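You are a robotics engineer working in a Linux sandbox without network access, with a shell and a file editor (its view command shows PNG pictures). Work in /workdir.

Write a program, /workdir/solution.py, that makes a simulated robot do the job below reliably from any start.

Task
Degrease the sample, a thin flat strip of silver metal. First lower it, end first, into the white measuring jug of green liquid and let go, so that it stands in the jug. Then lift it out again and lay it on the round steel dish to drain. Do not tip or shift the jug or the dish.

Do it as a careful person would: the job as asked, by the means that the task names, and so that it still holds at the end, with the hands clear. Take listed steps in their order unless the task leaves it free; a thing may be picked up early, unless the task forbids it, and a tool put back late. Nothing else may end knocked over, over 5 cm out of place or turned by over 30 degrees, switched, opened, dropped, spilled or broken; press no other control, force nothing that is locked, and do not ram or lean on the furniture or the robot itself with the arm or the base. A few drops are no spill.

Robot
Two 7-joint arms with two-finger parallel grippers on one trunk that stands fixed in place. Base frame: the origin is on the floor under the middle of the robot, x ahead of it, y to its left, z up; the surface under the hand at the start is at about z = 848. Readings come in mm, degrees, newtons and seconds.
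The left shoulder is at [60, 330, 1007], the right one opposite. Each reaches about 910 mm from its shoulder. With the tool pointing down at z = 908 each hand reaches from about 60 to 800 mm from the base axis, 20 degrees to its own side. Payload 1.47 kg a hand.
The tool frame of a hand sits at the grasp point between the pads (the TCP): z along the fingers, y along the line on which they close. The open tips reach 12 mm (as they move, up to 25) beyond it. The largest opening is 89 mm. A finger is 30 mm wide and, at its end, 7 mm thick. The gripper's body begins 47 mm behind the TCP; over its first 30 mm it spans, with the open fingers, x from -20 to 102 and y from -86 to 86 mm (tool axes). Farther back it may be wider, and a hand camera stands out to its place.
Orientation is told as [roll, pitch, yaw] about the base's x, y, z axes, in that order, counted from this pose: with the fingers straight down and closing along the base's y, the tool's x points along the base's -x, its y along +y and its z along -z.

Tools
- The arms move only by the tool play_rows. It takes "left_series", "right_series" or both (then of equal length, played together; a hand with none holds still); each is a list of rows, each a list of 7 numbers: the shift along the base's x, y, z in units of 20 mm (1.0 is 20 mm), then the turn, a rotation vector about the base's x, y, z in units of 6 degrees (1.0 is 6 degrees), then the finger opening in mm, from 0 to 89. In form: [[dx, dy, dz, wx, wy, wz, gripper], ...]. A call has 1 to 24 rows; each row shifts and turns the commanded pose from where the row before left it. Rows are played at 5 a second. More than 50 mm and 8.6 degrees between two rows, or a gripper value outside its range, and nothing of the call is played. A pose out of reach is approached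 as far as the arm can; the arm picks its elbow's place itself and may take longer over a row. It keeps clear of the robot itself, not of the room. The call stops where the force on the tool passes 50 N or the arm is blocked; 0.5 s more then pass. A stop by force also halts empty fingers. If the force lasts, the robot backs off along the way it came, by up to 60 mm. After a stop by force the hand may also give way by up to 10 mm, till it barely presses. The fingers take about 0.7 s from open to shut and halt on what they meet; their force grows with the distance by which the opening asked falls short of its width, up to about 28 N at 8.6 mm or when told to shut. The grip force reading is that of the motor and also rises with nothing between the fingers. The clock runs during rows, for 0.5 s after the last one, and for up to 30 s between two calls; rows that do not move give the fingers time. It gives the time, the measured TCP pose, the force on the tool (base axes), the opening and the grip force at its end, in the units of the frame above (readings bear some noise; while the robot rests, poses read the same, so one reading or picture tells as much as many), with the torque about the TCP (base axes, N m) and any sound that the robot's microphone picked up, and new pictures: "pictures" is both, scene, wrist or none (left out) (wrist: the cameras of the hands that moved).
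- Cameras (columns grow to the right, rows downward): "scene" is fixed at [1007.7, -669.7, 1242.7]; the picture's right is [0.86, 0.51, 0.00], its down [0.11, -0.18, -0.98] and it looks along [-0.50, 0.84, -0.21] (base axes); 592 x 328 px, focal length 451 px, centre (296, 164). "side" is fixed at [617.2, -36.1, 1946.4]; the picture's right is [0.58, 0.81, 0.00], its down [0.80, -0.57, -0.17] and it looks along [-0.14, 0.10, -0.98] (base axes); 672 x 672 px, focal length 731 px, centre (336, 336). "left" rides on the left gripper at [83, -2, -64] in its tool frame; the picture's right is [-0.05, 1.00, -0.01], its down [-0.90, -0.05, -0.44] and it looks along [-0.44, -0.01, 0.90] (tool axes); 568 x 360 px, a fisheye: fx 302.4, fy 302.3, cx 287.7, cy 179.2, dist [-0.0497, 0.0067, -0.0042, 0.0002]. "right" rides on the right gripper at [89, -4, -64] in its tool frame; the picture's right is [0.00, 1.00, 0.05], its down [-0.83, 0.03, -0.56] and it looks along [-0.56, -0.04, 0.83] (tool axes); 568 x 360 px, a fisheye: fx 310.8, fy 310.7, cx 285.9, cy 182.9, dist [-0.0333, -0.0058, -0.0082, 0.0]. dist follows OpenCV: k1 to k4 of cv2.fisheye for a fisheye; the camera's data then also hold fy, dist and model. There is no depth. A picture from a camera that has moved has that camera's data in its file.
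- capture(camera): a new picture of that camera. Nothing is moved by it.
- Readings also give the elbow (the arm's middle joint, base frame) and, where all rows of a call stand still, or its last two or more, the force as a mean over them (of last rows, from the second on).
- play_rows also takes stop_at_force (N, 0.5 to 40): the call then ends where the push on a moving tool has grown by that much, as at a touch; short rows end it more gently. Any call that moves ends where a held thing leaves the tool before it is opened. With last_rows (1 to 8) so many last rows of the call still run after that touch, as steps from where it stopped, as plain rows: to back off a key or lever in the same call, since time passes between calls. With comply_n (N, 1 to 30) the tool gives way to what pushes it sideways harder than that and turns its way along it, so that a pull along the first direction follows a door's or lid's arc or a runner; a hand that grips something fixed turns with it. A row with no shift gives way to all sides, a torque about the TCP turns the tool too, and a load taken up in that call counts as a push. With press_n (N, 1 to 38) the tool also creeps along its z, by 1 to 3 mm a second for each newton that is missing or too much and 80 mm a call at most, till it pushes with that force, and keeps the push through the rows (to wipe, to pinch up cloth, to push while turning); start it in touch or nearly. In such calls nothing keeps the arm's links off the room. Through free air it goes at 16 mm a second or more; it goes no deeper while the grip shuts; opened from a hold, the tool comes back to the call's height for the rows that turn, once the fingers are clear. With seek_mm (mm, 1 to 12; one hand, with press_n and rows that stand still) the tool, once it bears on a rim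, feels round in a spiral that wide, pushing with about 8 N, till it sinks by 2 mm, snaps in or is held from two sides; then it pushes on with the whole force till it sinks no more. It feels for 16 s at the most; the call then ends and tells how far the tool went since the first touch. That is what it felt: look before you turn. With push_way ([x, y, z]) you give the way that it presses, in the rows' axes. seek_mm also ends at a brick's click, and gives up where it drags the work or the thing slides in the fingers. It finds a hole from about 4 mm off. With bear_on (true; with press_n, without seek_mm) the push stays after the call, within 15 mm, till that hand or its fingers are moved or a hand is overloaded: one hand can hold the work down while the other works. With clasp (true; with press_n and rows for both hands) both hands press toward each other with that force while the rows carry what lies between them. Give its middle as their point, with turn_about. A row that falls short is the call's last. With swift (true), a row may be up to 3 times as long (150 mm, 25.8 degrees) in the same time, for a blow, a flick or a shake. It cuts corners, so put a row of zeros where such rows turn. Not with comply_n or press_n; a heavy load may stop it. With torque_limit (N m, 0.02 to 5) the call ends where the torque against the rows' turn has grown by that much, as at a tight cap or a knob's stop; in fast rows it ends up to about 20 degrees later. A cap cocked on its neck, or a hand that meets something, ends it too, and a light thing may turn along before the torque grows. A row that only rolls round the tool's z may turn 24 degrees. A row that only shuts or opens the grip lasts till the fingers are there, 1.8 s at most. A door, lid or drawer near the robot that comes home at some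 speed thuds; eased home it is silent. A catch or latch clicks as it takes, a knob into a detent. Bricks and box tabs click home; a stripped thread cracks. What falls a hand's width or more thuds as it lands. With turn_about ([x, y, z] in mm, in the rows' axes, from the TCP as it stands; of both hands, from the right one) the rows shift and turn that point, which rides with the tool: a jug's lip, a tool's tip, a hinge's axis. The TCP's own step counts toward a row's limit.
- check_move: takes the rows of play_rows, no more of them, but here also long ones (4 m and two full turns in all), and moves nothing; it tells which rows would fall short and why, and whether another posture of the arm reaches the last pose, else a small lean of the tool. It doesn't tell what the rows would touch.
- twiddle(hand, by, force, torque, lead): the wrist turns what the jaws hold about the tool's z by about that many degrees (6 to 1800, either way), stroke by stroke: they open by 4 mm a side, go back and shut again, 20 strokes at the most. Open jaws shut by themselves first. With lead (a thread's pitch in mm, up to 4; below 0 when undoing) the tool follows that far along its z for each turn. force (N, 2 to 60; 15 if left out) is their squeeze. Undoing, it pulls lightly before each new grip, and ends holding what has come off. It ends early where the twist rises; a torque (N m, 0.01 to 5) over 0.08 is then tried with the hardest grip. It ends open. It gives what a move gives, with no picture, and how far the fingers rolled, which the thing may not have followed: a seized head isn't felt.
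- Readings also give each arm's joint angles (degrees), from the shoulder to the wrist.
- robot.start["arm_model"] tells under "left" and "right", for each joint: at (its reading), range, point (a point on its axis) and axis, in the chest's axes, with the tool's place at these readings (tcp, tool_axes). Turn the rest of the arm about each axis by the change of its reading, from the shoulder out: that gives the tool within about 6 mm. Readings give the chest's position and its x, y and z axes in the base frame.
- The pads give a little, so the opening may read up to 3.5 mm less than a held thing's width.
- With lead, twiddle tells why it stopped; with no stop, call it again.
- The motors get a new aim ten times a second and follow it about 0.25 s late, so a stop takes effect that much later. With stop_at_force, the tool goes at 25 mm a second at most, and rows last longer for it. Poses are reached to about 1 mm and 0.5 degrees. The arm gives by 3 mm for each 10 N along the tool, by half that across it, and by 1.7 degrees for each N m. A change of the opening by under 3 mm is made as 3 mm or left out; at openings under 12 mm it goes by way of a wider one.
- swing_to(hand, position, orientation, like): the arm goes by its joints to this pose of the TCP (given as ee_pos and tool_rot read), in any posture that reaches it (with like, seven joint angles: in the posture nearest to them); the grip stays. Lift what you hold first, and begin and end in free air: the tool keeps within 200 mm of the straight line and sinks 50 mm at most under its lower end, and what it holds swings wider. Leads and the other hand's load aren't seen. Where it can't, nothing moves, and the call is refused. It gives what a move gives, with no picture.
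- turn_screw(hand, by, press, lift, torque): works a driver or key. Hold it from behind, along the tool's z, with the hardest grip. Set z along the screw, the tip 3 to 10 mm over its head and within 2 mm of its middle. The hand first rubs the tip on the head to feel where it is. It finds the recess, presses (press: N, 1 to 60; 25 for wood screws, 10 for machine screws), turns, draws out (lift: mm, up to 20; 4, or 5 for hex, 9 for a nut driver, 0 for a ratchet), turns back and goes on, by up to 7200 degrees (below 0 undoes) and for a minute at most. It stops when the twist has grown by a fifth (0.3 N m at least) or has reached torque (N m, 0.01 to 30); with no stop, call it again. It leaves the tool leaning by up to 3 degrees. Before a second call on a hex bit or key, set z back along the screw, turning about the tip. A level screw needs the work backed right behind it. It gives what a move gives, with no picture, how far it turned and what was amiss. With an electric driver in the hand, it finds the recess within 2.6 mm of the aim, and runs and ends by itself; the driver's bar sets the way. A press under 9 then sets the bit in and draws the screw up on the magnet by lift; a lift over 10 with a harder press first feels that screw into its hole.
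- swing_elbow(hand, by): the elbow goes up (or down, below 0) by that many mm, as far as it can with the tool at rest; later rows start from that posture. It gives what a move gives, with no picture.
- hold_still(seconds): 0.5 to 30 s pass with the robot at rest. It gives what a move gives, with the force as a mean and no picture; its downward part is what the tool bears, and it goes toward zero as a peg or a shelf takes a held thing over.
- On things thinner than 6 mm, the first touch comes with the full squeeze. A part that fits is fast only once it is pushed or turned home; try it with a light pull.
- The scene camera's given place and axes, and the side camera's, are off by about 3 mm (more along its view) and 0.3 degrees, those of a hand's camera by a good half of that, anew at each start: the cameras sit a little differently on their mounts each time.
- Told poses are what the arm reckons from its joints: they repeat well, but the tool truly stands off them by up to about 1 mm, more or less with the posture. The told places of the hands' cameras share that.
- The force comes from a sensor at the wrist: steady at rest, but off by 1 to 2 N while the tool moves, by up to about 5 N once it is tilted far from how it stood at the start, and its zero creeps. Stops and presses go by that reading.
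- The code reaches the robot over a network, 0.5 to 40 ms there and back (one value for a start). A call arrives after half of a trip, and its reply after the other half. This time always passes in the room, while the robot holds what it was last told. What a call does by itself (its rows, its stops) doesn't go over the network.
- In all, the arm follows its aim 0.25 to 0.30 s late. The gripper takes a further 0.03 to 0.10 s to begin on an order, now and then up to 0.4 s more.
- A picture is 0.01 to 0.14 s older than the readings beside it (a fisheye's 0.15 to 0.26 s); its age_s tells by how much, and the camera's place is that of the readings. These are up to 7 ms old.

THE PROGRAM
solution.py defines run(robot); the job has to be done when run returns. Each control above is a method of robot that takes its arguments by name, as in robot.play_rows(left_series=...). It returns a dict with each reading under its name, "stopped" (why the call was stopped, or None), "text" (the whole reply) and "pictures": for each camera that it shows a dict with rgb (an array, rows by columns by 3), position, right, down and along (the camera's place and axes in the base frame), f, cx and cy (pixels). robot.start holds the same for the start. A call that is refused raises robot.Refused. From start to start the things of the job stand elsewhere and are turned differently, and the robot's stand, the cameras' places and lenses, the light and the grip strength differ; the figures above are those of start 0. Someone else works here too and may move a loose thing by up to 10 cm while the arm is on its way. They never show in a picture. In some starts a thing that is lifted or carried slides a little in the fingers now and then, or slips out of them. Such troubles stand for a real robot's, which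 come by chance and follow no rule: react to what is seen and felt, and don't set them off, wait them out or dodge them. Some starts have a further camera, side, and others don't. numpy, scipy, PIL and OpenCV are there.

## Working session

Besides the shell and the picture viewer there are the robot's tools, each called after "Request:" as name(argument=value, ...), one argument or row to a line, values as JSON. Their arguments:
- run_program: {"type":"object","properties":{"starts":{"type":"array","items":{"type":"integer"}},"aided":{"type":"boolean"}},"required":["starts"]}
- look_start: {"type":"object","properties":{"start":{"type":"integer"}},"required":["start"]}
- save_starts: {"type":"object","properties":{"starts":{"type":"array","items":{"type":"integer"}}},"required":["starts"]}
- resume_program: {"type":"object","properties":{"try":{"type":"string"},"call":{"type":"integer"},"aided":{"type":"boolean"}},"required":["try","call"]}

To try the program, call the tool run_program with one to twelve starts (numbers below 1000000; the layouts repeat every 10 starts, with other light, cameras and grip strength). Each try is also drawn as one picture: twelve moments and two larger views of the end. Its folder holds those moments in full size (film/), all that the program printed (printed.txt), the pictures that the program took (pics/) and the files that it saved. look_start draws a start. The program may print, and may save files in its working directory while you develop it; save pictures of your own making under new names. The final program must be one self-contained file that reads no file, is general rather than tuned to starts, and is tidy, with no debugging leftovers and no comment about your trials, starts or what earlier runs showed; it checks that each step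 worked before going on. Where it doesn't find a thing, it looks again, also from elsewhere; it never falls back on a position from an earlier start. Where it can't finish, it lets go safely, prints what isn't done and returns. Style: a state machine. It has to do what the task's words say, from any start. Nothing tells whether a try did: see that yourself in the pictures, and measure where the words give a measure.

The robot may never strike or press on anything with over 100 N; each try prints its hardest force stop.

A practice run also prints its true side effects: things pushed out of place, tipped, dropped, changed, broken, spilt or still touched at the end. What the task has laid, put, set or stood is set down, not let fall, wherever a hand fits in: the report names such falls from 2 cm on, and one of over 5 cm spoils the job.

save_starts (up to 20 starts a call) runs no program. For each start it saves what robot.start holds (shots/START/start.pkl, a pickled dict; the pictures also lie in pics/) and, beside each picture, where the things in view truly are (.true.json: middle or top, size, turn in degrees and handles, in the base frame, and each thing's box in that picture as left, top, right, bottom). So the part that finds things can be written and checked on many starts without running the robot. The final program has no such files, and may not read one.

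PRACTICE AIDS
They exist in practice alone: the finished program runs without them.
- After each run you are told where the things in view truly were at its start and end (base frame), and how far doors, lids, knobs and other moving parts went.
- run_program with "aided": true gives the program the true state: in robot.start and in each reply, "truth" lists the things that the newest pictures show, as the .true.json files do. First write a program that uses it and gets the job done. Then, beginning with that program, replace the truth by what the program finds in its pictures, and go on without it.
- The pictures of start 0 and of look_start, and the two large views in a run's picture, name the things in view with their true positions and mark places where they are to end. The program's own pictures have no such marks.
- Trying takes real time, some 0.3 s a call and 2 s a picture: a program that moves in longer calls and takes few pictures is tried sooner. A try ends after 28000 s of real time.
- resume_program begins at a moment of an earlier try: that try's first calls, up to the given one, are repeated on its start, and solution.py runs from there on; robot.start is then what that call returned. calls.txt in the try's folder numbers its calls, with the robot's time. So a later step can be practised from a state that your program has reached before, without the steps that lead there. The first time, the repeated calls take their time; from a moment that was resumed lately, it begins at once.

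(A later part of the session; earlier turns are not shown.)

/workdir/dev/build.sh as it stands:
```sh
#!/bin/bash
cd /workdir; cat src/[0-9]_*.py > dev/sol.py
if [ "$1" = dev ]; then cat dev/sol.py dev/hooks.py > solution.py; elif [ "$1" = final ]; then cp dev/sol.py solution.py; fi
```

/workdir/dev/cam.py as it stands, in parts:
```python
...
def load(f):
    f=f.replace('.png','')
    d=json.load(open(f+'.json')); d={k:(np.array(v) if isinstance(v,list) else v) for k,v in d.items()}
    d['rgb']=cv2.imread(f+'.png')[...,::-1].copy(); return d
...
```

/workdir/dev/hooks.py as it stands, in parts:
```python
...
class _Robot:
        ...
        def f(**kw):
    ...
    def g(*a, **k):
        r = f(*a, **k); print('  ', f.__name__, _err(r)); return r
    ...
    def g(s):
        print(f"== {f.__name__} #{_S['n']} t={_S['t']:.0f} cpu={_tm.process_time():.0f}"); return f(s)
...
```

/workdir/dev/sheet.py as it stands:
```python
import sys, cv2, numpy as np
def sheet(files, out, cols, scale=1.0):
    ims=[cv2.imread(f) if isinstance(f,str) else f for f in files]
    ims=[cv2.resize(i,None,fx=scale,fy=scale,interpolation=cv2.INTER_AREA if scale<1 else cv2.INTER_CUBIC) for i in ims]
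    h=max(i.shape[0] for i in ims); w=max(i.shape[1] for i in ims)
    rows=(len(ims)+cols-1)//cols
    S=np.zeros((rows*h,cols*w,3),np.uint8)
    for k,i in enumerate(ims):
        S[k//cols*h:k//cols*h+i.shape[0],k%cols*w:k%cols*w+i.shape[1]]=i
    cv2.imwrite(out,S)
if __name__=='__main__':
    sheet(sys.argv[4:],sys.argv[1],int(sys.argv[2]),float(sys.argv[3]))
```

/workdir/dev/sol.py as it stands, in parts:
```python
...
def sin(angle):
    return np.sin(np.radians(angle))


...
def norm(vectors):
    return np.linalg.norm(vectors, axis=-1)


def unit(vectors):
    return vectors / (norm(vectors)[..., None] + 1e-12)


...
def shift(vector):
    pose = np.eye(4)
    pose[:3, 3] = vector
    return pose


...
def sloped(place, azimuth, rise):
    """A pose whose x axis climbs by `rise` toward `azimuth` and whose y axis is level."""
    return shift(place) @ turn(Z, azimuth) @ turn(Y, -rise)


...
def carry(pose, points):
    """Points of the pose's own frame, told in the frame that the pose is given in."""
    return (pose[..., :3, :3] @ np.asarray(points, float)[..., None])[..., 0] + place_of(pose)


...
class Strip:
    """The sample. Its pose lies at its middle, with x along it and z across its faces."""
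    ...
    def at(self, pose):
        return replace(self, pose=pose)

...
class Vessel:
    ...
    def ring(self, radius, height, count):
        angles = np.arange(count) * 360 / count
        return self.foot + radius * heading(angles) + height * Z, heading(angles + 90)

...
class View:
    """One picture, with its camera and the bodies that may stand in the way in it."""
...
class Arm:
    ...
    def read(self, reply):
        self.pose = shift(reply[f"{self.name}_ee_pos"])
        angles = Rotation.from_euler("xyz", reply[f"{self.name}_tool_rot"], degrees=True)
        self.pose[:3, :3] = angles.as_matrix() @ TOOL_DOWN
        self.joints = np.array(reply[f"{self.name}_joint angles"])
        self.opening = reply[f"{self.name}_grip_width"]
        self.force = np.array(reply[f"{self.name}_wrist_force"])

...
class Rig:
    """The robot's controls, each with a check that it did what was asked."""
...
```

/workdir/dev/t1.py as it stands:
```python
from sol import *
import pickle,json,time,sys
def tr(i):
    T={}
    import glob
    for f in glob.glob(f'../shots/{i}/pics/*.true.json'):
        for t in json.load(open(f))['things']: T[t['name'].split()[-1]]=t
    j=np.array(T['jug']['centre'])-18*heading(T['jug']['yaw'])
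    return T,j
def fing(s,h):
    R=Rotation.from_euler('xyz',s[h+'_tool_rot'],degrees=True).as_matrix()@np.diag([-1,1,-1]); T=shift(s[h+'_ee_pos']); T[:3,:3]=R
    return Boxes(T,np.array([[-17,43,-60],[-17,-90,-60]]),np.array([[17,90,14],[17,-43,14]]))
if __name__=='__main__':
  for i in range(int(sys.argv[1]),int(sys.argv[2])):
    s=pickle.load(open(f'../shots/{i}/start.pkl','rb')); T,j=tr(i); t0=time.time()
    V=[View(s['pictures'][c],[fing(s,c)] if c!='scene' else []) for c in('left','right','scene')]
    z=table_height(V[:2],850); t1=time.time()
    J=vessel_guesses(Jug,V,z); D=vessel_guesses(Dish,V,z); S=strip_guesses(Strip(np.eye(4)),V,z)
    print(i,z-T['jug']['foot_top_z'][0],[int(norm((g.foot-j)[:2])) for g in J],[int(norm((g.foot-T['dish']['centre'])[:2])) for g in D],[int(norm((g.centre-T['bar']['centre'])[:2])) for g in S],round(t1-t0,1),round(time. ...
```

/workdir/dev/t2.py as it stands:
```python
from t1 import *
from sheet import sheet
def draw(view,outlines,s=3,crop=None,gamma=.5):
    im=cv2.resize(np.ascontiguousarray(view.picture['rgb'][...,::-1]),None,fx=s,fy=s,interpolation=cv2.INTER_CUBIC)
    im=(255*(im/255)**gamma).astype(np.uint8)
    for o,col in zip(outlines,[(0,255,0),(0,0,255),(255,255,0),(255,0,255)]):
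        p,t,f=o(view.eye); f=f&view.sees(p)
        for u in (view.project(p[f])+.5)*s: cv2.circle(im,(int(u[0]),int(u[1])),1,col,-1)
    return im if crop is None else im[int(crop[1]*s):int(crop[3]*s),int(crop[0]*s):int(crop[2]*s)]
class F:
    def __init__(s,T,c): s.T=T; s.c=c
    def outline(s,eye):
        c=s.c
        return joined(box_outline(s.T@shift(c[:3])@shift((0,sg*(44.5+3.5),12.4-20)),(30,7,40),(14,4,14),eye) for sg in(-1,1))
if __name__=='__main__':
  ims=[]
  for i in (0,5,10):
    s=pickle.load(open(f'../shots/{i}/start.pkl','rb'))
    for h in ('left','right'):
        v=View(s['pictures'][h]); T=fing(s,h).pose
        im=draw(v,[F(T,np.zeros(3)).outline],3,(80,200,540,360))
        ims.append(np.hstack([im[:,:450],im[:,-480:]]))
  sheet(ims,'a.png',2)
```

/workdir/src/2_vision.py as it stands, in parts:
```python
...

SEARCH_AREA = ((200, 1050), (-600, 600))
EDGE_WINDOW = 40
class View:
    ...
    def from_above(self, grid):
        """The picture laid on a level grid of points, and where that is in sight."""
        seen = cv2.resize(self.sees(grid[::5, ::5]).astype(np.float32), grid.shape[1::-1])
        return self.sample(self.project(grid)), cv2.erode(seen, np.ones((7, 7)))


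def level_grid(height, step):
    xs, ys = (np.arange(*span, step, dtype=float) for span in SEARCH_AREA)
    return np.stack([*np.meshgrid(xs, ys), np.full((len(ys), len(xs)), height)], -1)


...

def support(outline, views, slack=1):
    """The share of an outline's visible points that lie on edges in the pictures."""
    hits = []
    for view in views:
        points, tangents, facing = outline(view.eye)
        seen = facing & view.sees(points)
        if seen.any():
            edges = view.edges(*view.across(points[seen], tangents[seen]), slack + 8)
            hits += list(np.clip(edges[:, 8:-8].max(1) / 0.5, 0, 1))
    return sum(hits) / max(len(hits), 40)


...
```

```bash
cd /workdir && grep -v '^$' runs/008_start30/printed.txt | grep -v '    #' | cut -c1-200 | head -50; ls runs/008_start30 | head -20
```

```text
cams ['scene', 'right', 'left', 'side'] [array([ 2.2, -0.2, -0.2]), array([ 0. ,  0.8, -2.6])] table [848.0, 958.0]
== survey #0 t=0 cpu=1
   table_height 848.0
== find_vessels #7 t=6 cpu=7
  SEE find_vessel v01 sup 0.85 [0.82, 0.87] jug [620.8 -26.5 958. ] r 48.0 h 110.0 handle None ERR [-1.2 -0.3  0. ] yaw 27.0
   fit_handle jug [620.8 -26.5 958. ] r 48.0 h 110.0 handle 28 ERR [-1.2 -0.3  0. ] yaw 27.0
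  SEE find_vessel v02 sup 0.78 [0.81, 0.76] dish [792.9  85.6 891.5] r 74.8 h 43.5 handle None ERR [-1.1 -1.4  1.5] yaw 111.0
== find_strip #20 t=30 cpu=12
  SEE find_strip v03 sup 0.97 [0.96, 0.97] strip [424.7  -7.9 849.3] az -1.3 tilt 0.9 size [140.   39.3   6. ] ERR [-0.3 -0.9 -1.7] (yaw -1.0 tilt 0)
== take #29 t=46 cpu=25
  PLAN take right cost 3.6 slant -0 roll 180 g [60.   0.  21.8] az 179 rise 0.3 tool [364.9  -6.8 871.5]
  SEE take v04 sup 0.93 [0.93] strip [428.2  -7.9 849.3] az 178.7 tilt 0.9 size [140.   39.3   6. ] ERR [ 3.2 -0.9 -1.7] (yaw -1.0 tilt 0)
  SEE take v05 sup 0.12 [0.12] strip [428.5  -7.8 849.3] az 179.7 tilt 0.9 size [140.   39.3   6. ] ERR [-8.5 91.2 -1.7] (yaw 2.0 tilt 0)
TAKE: the strip is no longer where it was
== recover #39 t=72 cpu=31
== find_vessels #40 t=74 cpu=31
== find_strip #40 t=74 cpu=31
  SEE find_strip v06 sup 0.87 [0.76, 0.99] strip [436.  -98.4 851. ] az 1.4 tilt 0.0 size [140.   39.3   6. ] ERR [-1.   0.6  0. ] (yaw 2.0 tilt 0)
== take #48 t=83 cpu=38
  PLAN take left cost 3.2 slant -0 roll 180 g [60.   0.  21.8] az -179 rise 0.0 tool [376.  -99.9 872.8]
  SEE take v07 sup 0.87 [0.87] strip [435.4 -99.8 851. ] az -178.8 tilt 0.0 size [140.   39.3   6. ] ERR [-1.6 -0.8  0. ] (yaw 2.0 tilt 0)
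  SEE take v08 sup 0.87 [0.87] strip [435.3 -99.5 851. ] az -178.4 tilt 0.0 size [140.   39.3   6. ] ERR [-1.7 -0.5  0. ] (yaw 2.0 tilt 0)
  SEE take v09 sup 0.87 [0.87] strip [435.3 -99.5 851. ] az -178.4 tilt 0.0 size [140.   39.3   6. ] ERR [-1.7 -0.5  0. ] (yaw 2.0 tilt 0)
== dip #65 t=118 cpu=44
  PLAN dip left cost 3.1 slant -0 roll 180 g [60.  -0.  21.8] az -30 rise 76.0 tool [635.8 -35.1 983.6]
   fit_held strip [ 641.1  -38.  1049.4] az -30.8 tilt 76.0 size [140.   39.3   6. ] ERR [ 0.1 -1.  -0.6] (yaw 150.0 tilt 76)
  SEE set_down v10 sup 0.89 [0.89, 0.96, 0.58, 0.93] jug [620.8 -26.5 958. ] r 48.0 h 110.5 handle 28 ERR [-1.2 -0.3  0. ] yaw 27.0
== find_strip #80 t=140 cpu=44
  SEE find_strip v11 sup 0.86 [0.0, 0.86] strip [ 342.1 -530.6  850.5] az 57.7 tilt 0.0 size [140.   39.3   6. ] ERR [-301.9 -491.6  -69.5] (yaw 149.0 tilt 73)
== take #87 t=147 cpu=52
  PLAN take right cost 3.7 slant -0 roll 180 g [60.   0.  21.8] az -122 rise 0.0 tool [ 310.1 -581.3  872.4]
  SEE take v12 sup 0.28 [0.28] strip [ 342.4 -529.1  850.5] az -123.8 tilt 0.0 size [140.   39.3   6. ] ERR [-301.6 -490.1  -69.5] (yaw 149.0 tilt 73)
TAKE: the strip is no longer where it was
== recover #96 t=166 cpu=52
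== find_vessels #96 t=166 cpu=52
== find_strip #96 t=166 cpu=52
  SEE find_strip v13 sup 0.38 [0.53, 0.2] strip [ 372.1 -414.9  850.5] az 38.8 tilt 0.0 size [140.   39.3   6. ] ERR [-271.9 -375.9  -69.5] (yaw 149.0 tilt 73)
  SEE find_strip v14 sup 0.41 [0.72, 0.17] strip [977.3 526.8 850.5] az 38.6 tilt 0.0 size [140.   39.3   6. ] ERR [333.3 565.8 -69.5] (yaw 149.0 tilt 73)
  SEE find_strip v15 sup 0.72 [0.72, 0.0] strip [938.   14.  850.5] az 39.0 tilt 0.0 size [140.   39.3   6. ] ERR [294.   53.  -69.5] (yaw 149.0 tilt 73)
== take #128 t=217 cpu=78
  PLAN take left cost inf slant -0 roll 0 g [60.   0.  21.8] az 39 rise 0.0 tool [984.6  51.7 872.4]
TAKE: no hand can take the strip where it is
== recover #128 t=217 cpu=78
== find_vessels #128 t=217 cpu=78
== find_strip #128 t=217 cpu=78
  SEE find_strip v16 sup 0.74 [0.65, 0.82] strip [939.5   5.2 844.4] az 38.2 tilt 1.1 size [140.   39.3   6. ] ERR [295.5  44.2 -75.6] (yaw 149.0 tilt 73)
== take #138 t=234 cpu=85
  PLAN take left cost inf slant -0 roll 0 g [60.   0.  21.8] az 38 rise -0.7 tool [987.1  42.2 865.5]
TAKE: no hand can take the strip where it is
== recover #138 t=234 cpu=85
calls.txt
film
film.png
pics
printed.txt
solution.py
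v01_find_vessel.pkl
v02_find_vessel.pkl
v03_find_strip.pkl
v04_take.pkl
v05_take.pkl
v06_find_strip.pkl
v07_take.pkl
v08_take.pkl
v09_take.pkl
v10_set_down.pkl
v11_find_strip.pkl
v12_take.pkl
v13_find_strip.pkl
v14_find_strip.pkl
```

```bash
cd /workdir/dev && cat > vw.py <<'E'
from t2 import *
import sol, glob
np.set_printoptions(precision=1,suppress=True,linewidth=170)
def mk(x):
    if isinstance(x,tuple) and len(x)==2 and isinstance(x[0],str): return getattr(sol,x[0])(**x[1])
    return x
def ld(f):
    if not f.endswith('.pkl'): f=glob.glob('../runs/'+f+'*.pkl')[0]
    d=pickle.load(open(f,'rb')); V=[]
    for pic,eye,bl in d['views']:
        v=View(pic,[mk(b) for b in bl]); v.eye=eye; V.append(v)
    d={k:mk(v) for k,v in d.items()}; d['views']=V; d['f']=f; return d
if __name__=='__main__':
    ims=[]
    for a in sys.argv[3:]:
        f,*ix=a.split(':'); d=ld(f)
        for k,v in enumerate(d['views']):
            if not ix or str(k) in ix[0]: ims.append(draw(v,[d['thing'].outline],float(sys.argv[2]),gamma=.7))
    sheet(ims,'a.png',int(sys.argv[1]))
E
python vw.py 2 1.5 008_start22/v11:2 008_start30/v10:2 008_start22/v16:12 008_start22/v02 008_start30/v11
```

```text
(no output)
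```

View /workdir/dev/a.png

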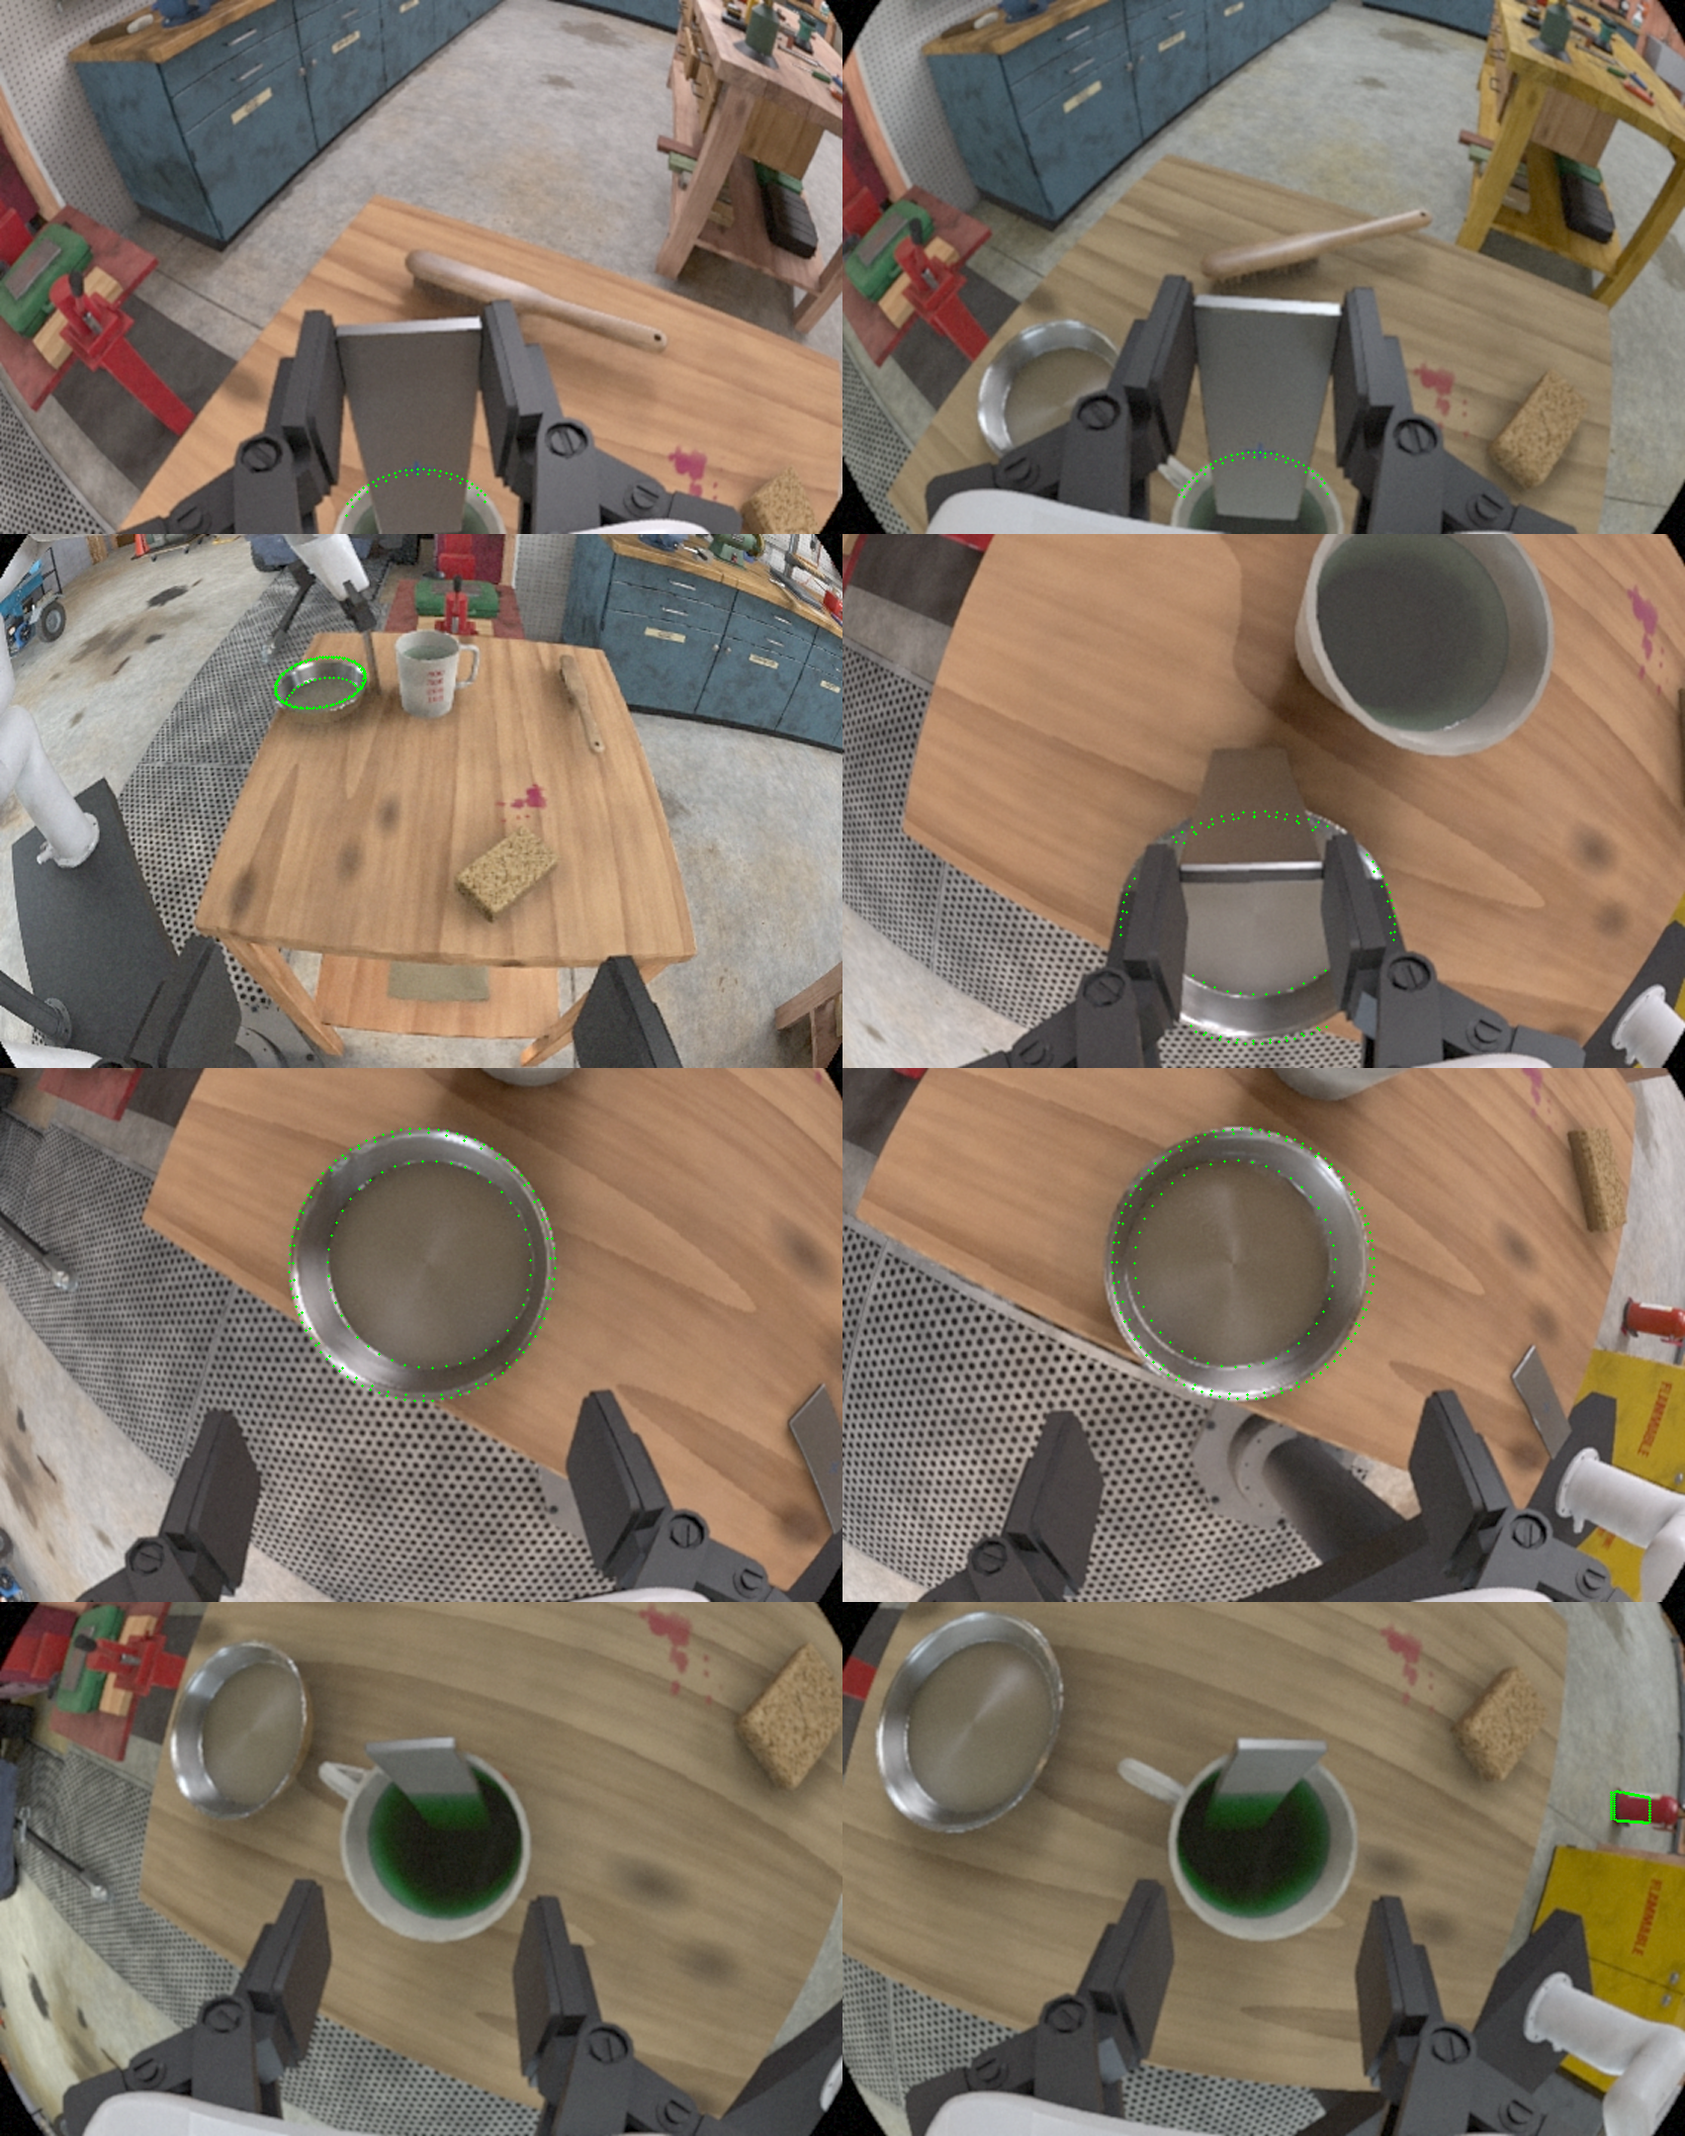

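```bash
cd /workdir && python - <<'E'
p='src/2_vision.py'; s=open(p).read()
a=s.index('def level_grid'); b=s.index('def support')
s=s[:a]+'''def level_grid(area, height, step):
    xs, ys = (np.arange(*span, step, dtype=float) for span in area)
    return np.stack([*np.meshgrid(xs, ys), np.full((len(ys), len(xs)), height)], -1)


def area_around(point, reach):
    return point[:2, None] + (-reach, reach)


def table_height(views, area, around, reach):
    """The height of the plane on which the pictures' textures agree best."""
    def agreement(height):
        patterns = []
        for view in views:
            tones, seen = view.from_above(level_grid(area, height, np.ptp(area[0]) / 280))
            detail = cv2.GaussianBlur(tones[..., 0], (0, 0), 1) - cv2.GaussianBlur(tones[..., 0], (0, 0), 4)
            patterns.append(seen * detail / np.sqrt(cv2.GaussianBlur(detail ** 2, (0, 0), 5) + 1e-4))
        return (sum(patterns) ** 2 - sum(pattern ** 2 for pattern in patterns)).mean()

    rough = max(around + np.arange(-reach, reach + 1, 5), key=agreement)
    return max(rough + np.arange(-4, 5.0), key=agreement)


def edge_field(views, grid):
    """Edge directions on the grid as doubled angles, averaged over the views."""
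    field, weight = 0, 0
    for view in views:
        tones, seen = view.from_above(grid)
        tones = cv2.GaussianBlur(tones, (0, 0), 0.8)
        slope = np.gradient(tones, axis=1) + 1j * np.gradient(tones, axis=0)
        field = field + seen * (slope ** 2).sum(-1) / ((abs(slope) ** 2).sum(-1) + 0.05 ** 2)
        weight = weight + seen
    return field / (weight + 0.4)


class Search:
    """Tries outlines at every place of an area."""
    STEP, LAYER, BORDER = 2, 4, 48

    def __init__(self, views, area, height):
        self.views, self.grid, self.layers = views, level_grid(area, height, self.STEP), {}

    def layer(self, index):
        if index not in self.layers:
            field = edge_field(self.views, self.grid + index * self.LAYER * Z)
            self.layers[index] = np.pad(field, self.BORDER).astype(np.complex64)
        return self.layers[index]

    def match(self, points, tangents):
        """How well the edges follow a line that is given from each place of the grid."""
        total, (rows, columns) = 0, self.grid.shape[:2]
        cells = np.round(points / (self.STEP, self.STEP, self.LAYER)).astype(int) + (self.BORDER, self.BORDER, 0)
        for (column, row, index), way in zip(cells, unit(tangents[:, :2])):
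            total -= (self.layer(index)[row:row + rows, column:column + columns] * complex(*way) ** -2).real
        return np.maximum(total / len(points), 0.01)

    def best(self, scores):
        """The three best places, the best first, each with the index of the score that won there."""
        score = np.max(scores, 0)
        cells = zip(*np.nonzero((score == maximum_filter(score, 25)) & (score > 0.1)))
        return [(self.grid[cell], np.argmax([each[cell] for each in scores]))
                for cell in sorted(cells, key=lambda cell: -score[cell])[:3]]


def vessel_guesses(kind, views, table):
    """The likeliest places of a vessel of that kind."""
    model, scores = kind(np.zeros(3)), []
    search = Search(views, SEARCH_AREA, table + model.height)
    for scale in (0.93, 0.96, 0.99, 1.02, 1.05):
        quarters = zip(*(np.split(part, 4) for part in model.ring(scale * model.radius, 0, 120)))
        scores.append(np.prod([search.match(*quarter) for quarter in quarters], 0) ** 0.25)
    return [kind(place - model.height * Z) for place, _ in search.best(scores)]


def strip_guesses(strip, views, area, table, rests=((0, 0),)):
    """The likeliest poses of the strip; each of `rests` is a height of its lower end and a slope."""
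    search, poses, scores = Search(views, area, table + strip.thickness), [], []
    for (height, rise), azimuth in product(rests, range(0, 360, 3)):
        if rise or azimuth < 180:
            pose = sloped((height + strip.length / 2 * sin(rise)) * Z, azimuth, rise)
            sides = []
            for (along, out, count), sign in product(((X, Y, 24), (Y, X, 10)), (-0.5, 0.5)):
                side = (np.linspace(-0.45, 0.45, count)[:, None] * along + sign * out) * strip.size
                sides.append(search.match(carry(pose, side), np.tile(pose[:3, :3] @ along, (count, 1))))
            ends = [cv2.dilate(end, np.ones((3, 3))) for end in sides[2:]]
            scores.append((sides[0] * sides[1]) ** 0.3 * (ends[0] * ends[1]) ** 0.2)
            poses.append(pose @ shift(-strip.thickness / 2 * Z))
    return [strip.at(shift(place) @ poses[index]) for place, index in search.best(scores)]


'''+s[b:]
s=s.replace("return sum(hits) / max(len(hits), 40)","return sum(hits) / max(len(hits), 60)")
s=s.replace("SEARCH_AREA = ((200, 1050), (-600, 600))","SEARCH_AREA = np.array([(200, 1050), (-600, 600)])")
open(p,'w').write(s)
E
bash dev/build.sh; cd dev; export OMP_NUM_THREADS=1
cat > t6.py <<'E'
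from vw import *
for r in ('008_start22','008_start30'):
    for n in ('v01','v02','v03'):
        d=ld(f'{r}/{n}'); z=d['truth']['jug']['foot_top_z'][0]; t=time.time()
        print(r,n,table_height(d['views'],area_around(d['thing'].centre,200),z+3,25)-z,round(time.time()-t,1))
    t=time.time(); G=strip_guesses(Strip(np.eye(4)),d['views'],area_around(d['thing'].centre,200),z); print([(g.centre-d['truth']['bar']['c']) for g in G],time.time()-t)
    t=time.time(); G=strip_guesses(Strip(np.eye(4)),d['views'],area_around(d['thing'].centre,200),z,[(0,r) for r in range(0,40,6)]); print([(g.centre-d['truth']['bar']['c'],g.tilt) for g in G],time.time()-t)
for i in range(0,20):
    s=pickle.load(open(f'../shots/{i}/start.pkl','rb')); T,j=tr(i); t0=time.time()
    class R: start=s
    V=[v for v,c in zip(Rig(R).first_views,s['pictures']) if c!='side']
    z=table_height(V[1:],area_around(np.array([650,-80,0]),300),850,60); t1=time.time()
    J=vessel_guesses(Jug,V,z); D=vessel_guesses(Dish,V,z); S=strip_guesses(Strip(np.eye(4)),V,SEARCH_AREA,z)
    print(i,z-T['jug']['foot_top_z'][0],[int(norm((g.foot-j)[:2])) for g in J],[int(norm((g.foot-T['dish']['centre'])[:2])) for g in D],[int(norm((g.centre-T['bar']['centre'])[:2])) for g in S],round(t1-t0,1),round(time.time()-t1,1))
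E
python t6.py
```

```text
008_start22 v01 2.0 0.5
008_start22 v02 7.0 0.5
008_start22 v03 -6.0 0.6
[array([-0.6, -1. ,  0. ]), array([-48.6,  67. ,   0. ]), array([-104.6, -119. ,    0. ])] 0.16029620170593262
[(array([-0.6, -1. ,  0. ]), np.float64(0.0)), (array([-44.1,  61.4,  14.6]), np.float64(11.999999999999988)), (array([-100.6, -119.6,   14.6]), np.float64(11.999999999999988))] 2.4204635620117188
008_start30 v01 -1.0 0.5
008_start30 v02 0.0 0.5
008_start30 v03 2.0 0.6
[array([-0.3, -0.9,  0. ]), array([-92.3,  89.1,   0. ]), array([-102.3,  -34.9,    0. ])] 0.1558983325958252
[(array([-0.3, -0.9,  0. ]), np.float64(0.0)), (array([-120. ,  114.6,   35.4]), np.float64(29.999999999999993)), (array([-99.8, -32.5,  14.6]), np.float64(11.999999999999988))] 2.3320634365081787
0 -2.0 [4, 233, 139] [2, 268, 462] [1, 548, 292] 1.2 1.5
1 -1.0 [2, 371, 92] [2, 610, 476] [1, 288, 144] 1.2 1.5
2 -2.0 [3, 267, 330] [1, 483, 755] [1, 785, 687] 1.2 1.5
3 3.0 [6, 300, 286] [0, 405, 195] [3, 645, 613] 1.2 1.5
4 11.0 [11, 380, 138] [11, 195, 509] [5, 768, 645] 1.2 1.5
5 5.0 [5, 281, 623] [10, 276, 568] [3, 421, 523] 1.2 1.5
6 -3.0 [6, 89, 382] [7, 260, 145] [4, 603, 596] 1.2 1.5
7 -5.0 [9, 454, 678] [4, 321, 145] [2, 559, 516] 1.1 1.5
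8 6.0 [6, 263, 357] [2, 149, 495] [6, 440, 434] 1.1 1.5
9 4.0 [1, 524, 584] [5, 447, 140] [0, 470, 473] 1.2 1.5
10 4.0 [3, 163, 361] [6, 152, 471] [3, 295, 579] 1.2 1.4
11 1.0 [4, 425, 392] [2, 153, 261] [1, 706, 457] 1.1 1.4
12 1.0 [3, 198, 352] [3, 464, 258] [1, 609, 661] 1.1 1.5
13 -5.0 [8, 144, 221] [2, 308, 49] [1, 102, 127] 1.2 1.5
14 -2.0 [7, 360, 182] [3, 282, 587] [2, 763, 804] 1.2 1.5
15 -5.0 [229, 7, 331] [4, 554, 89] [5, 377, 473] 1.2 1.5
16 3.0 [1, 439, 548] [1, 202, 650] [2, 574, 607] 1.1 1.5
17 3.0 [3, 204, 477] [8, 347, 477] [2, 528, 512] 1.2 1.4
18 -2.0 [6, 612, 587] [2, 139, 511] [2, 648, 776] 1.1 1.5
19 -2.0 [1, 496, 607] [6, 713, 775] [0, 354, 479] 1.2 1.5
```

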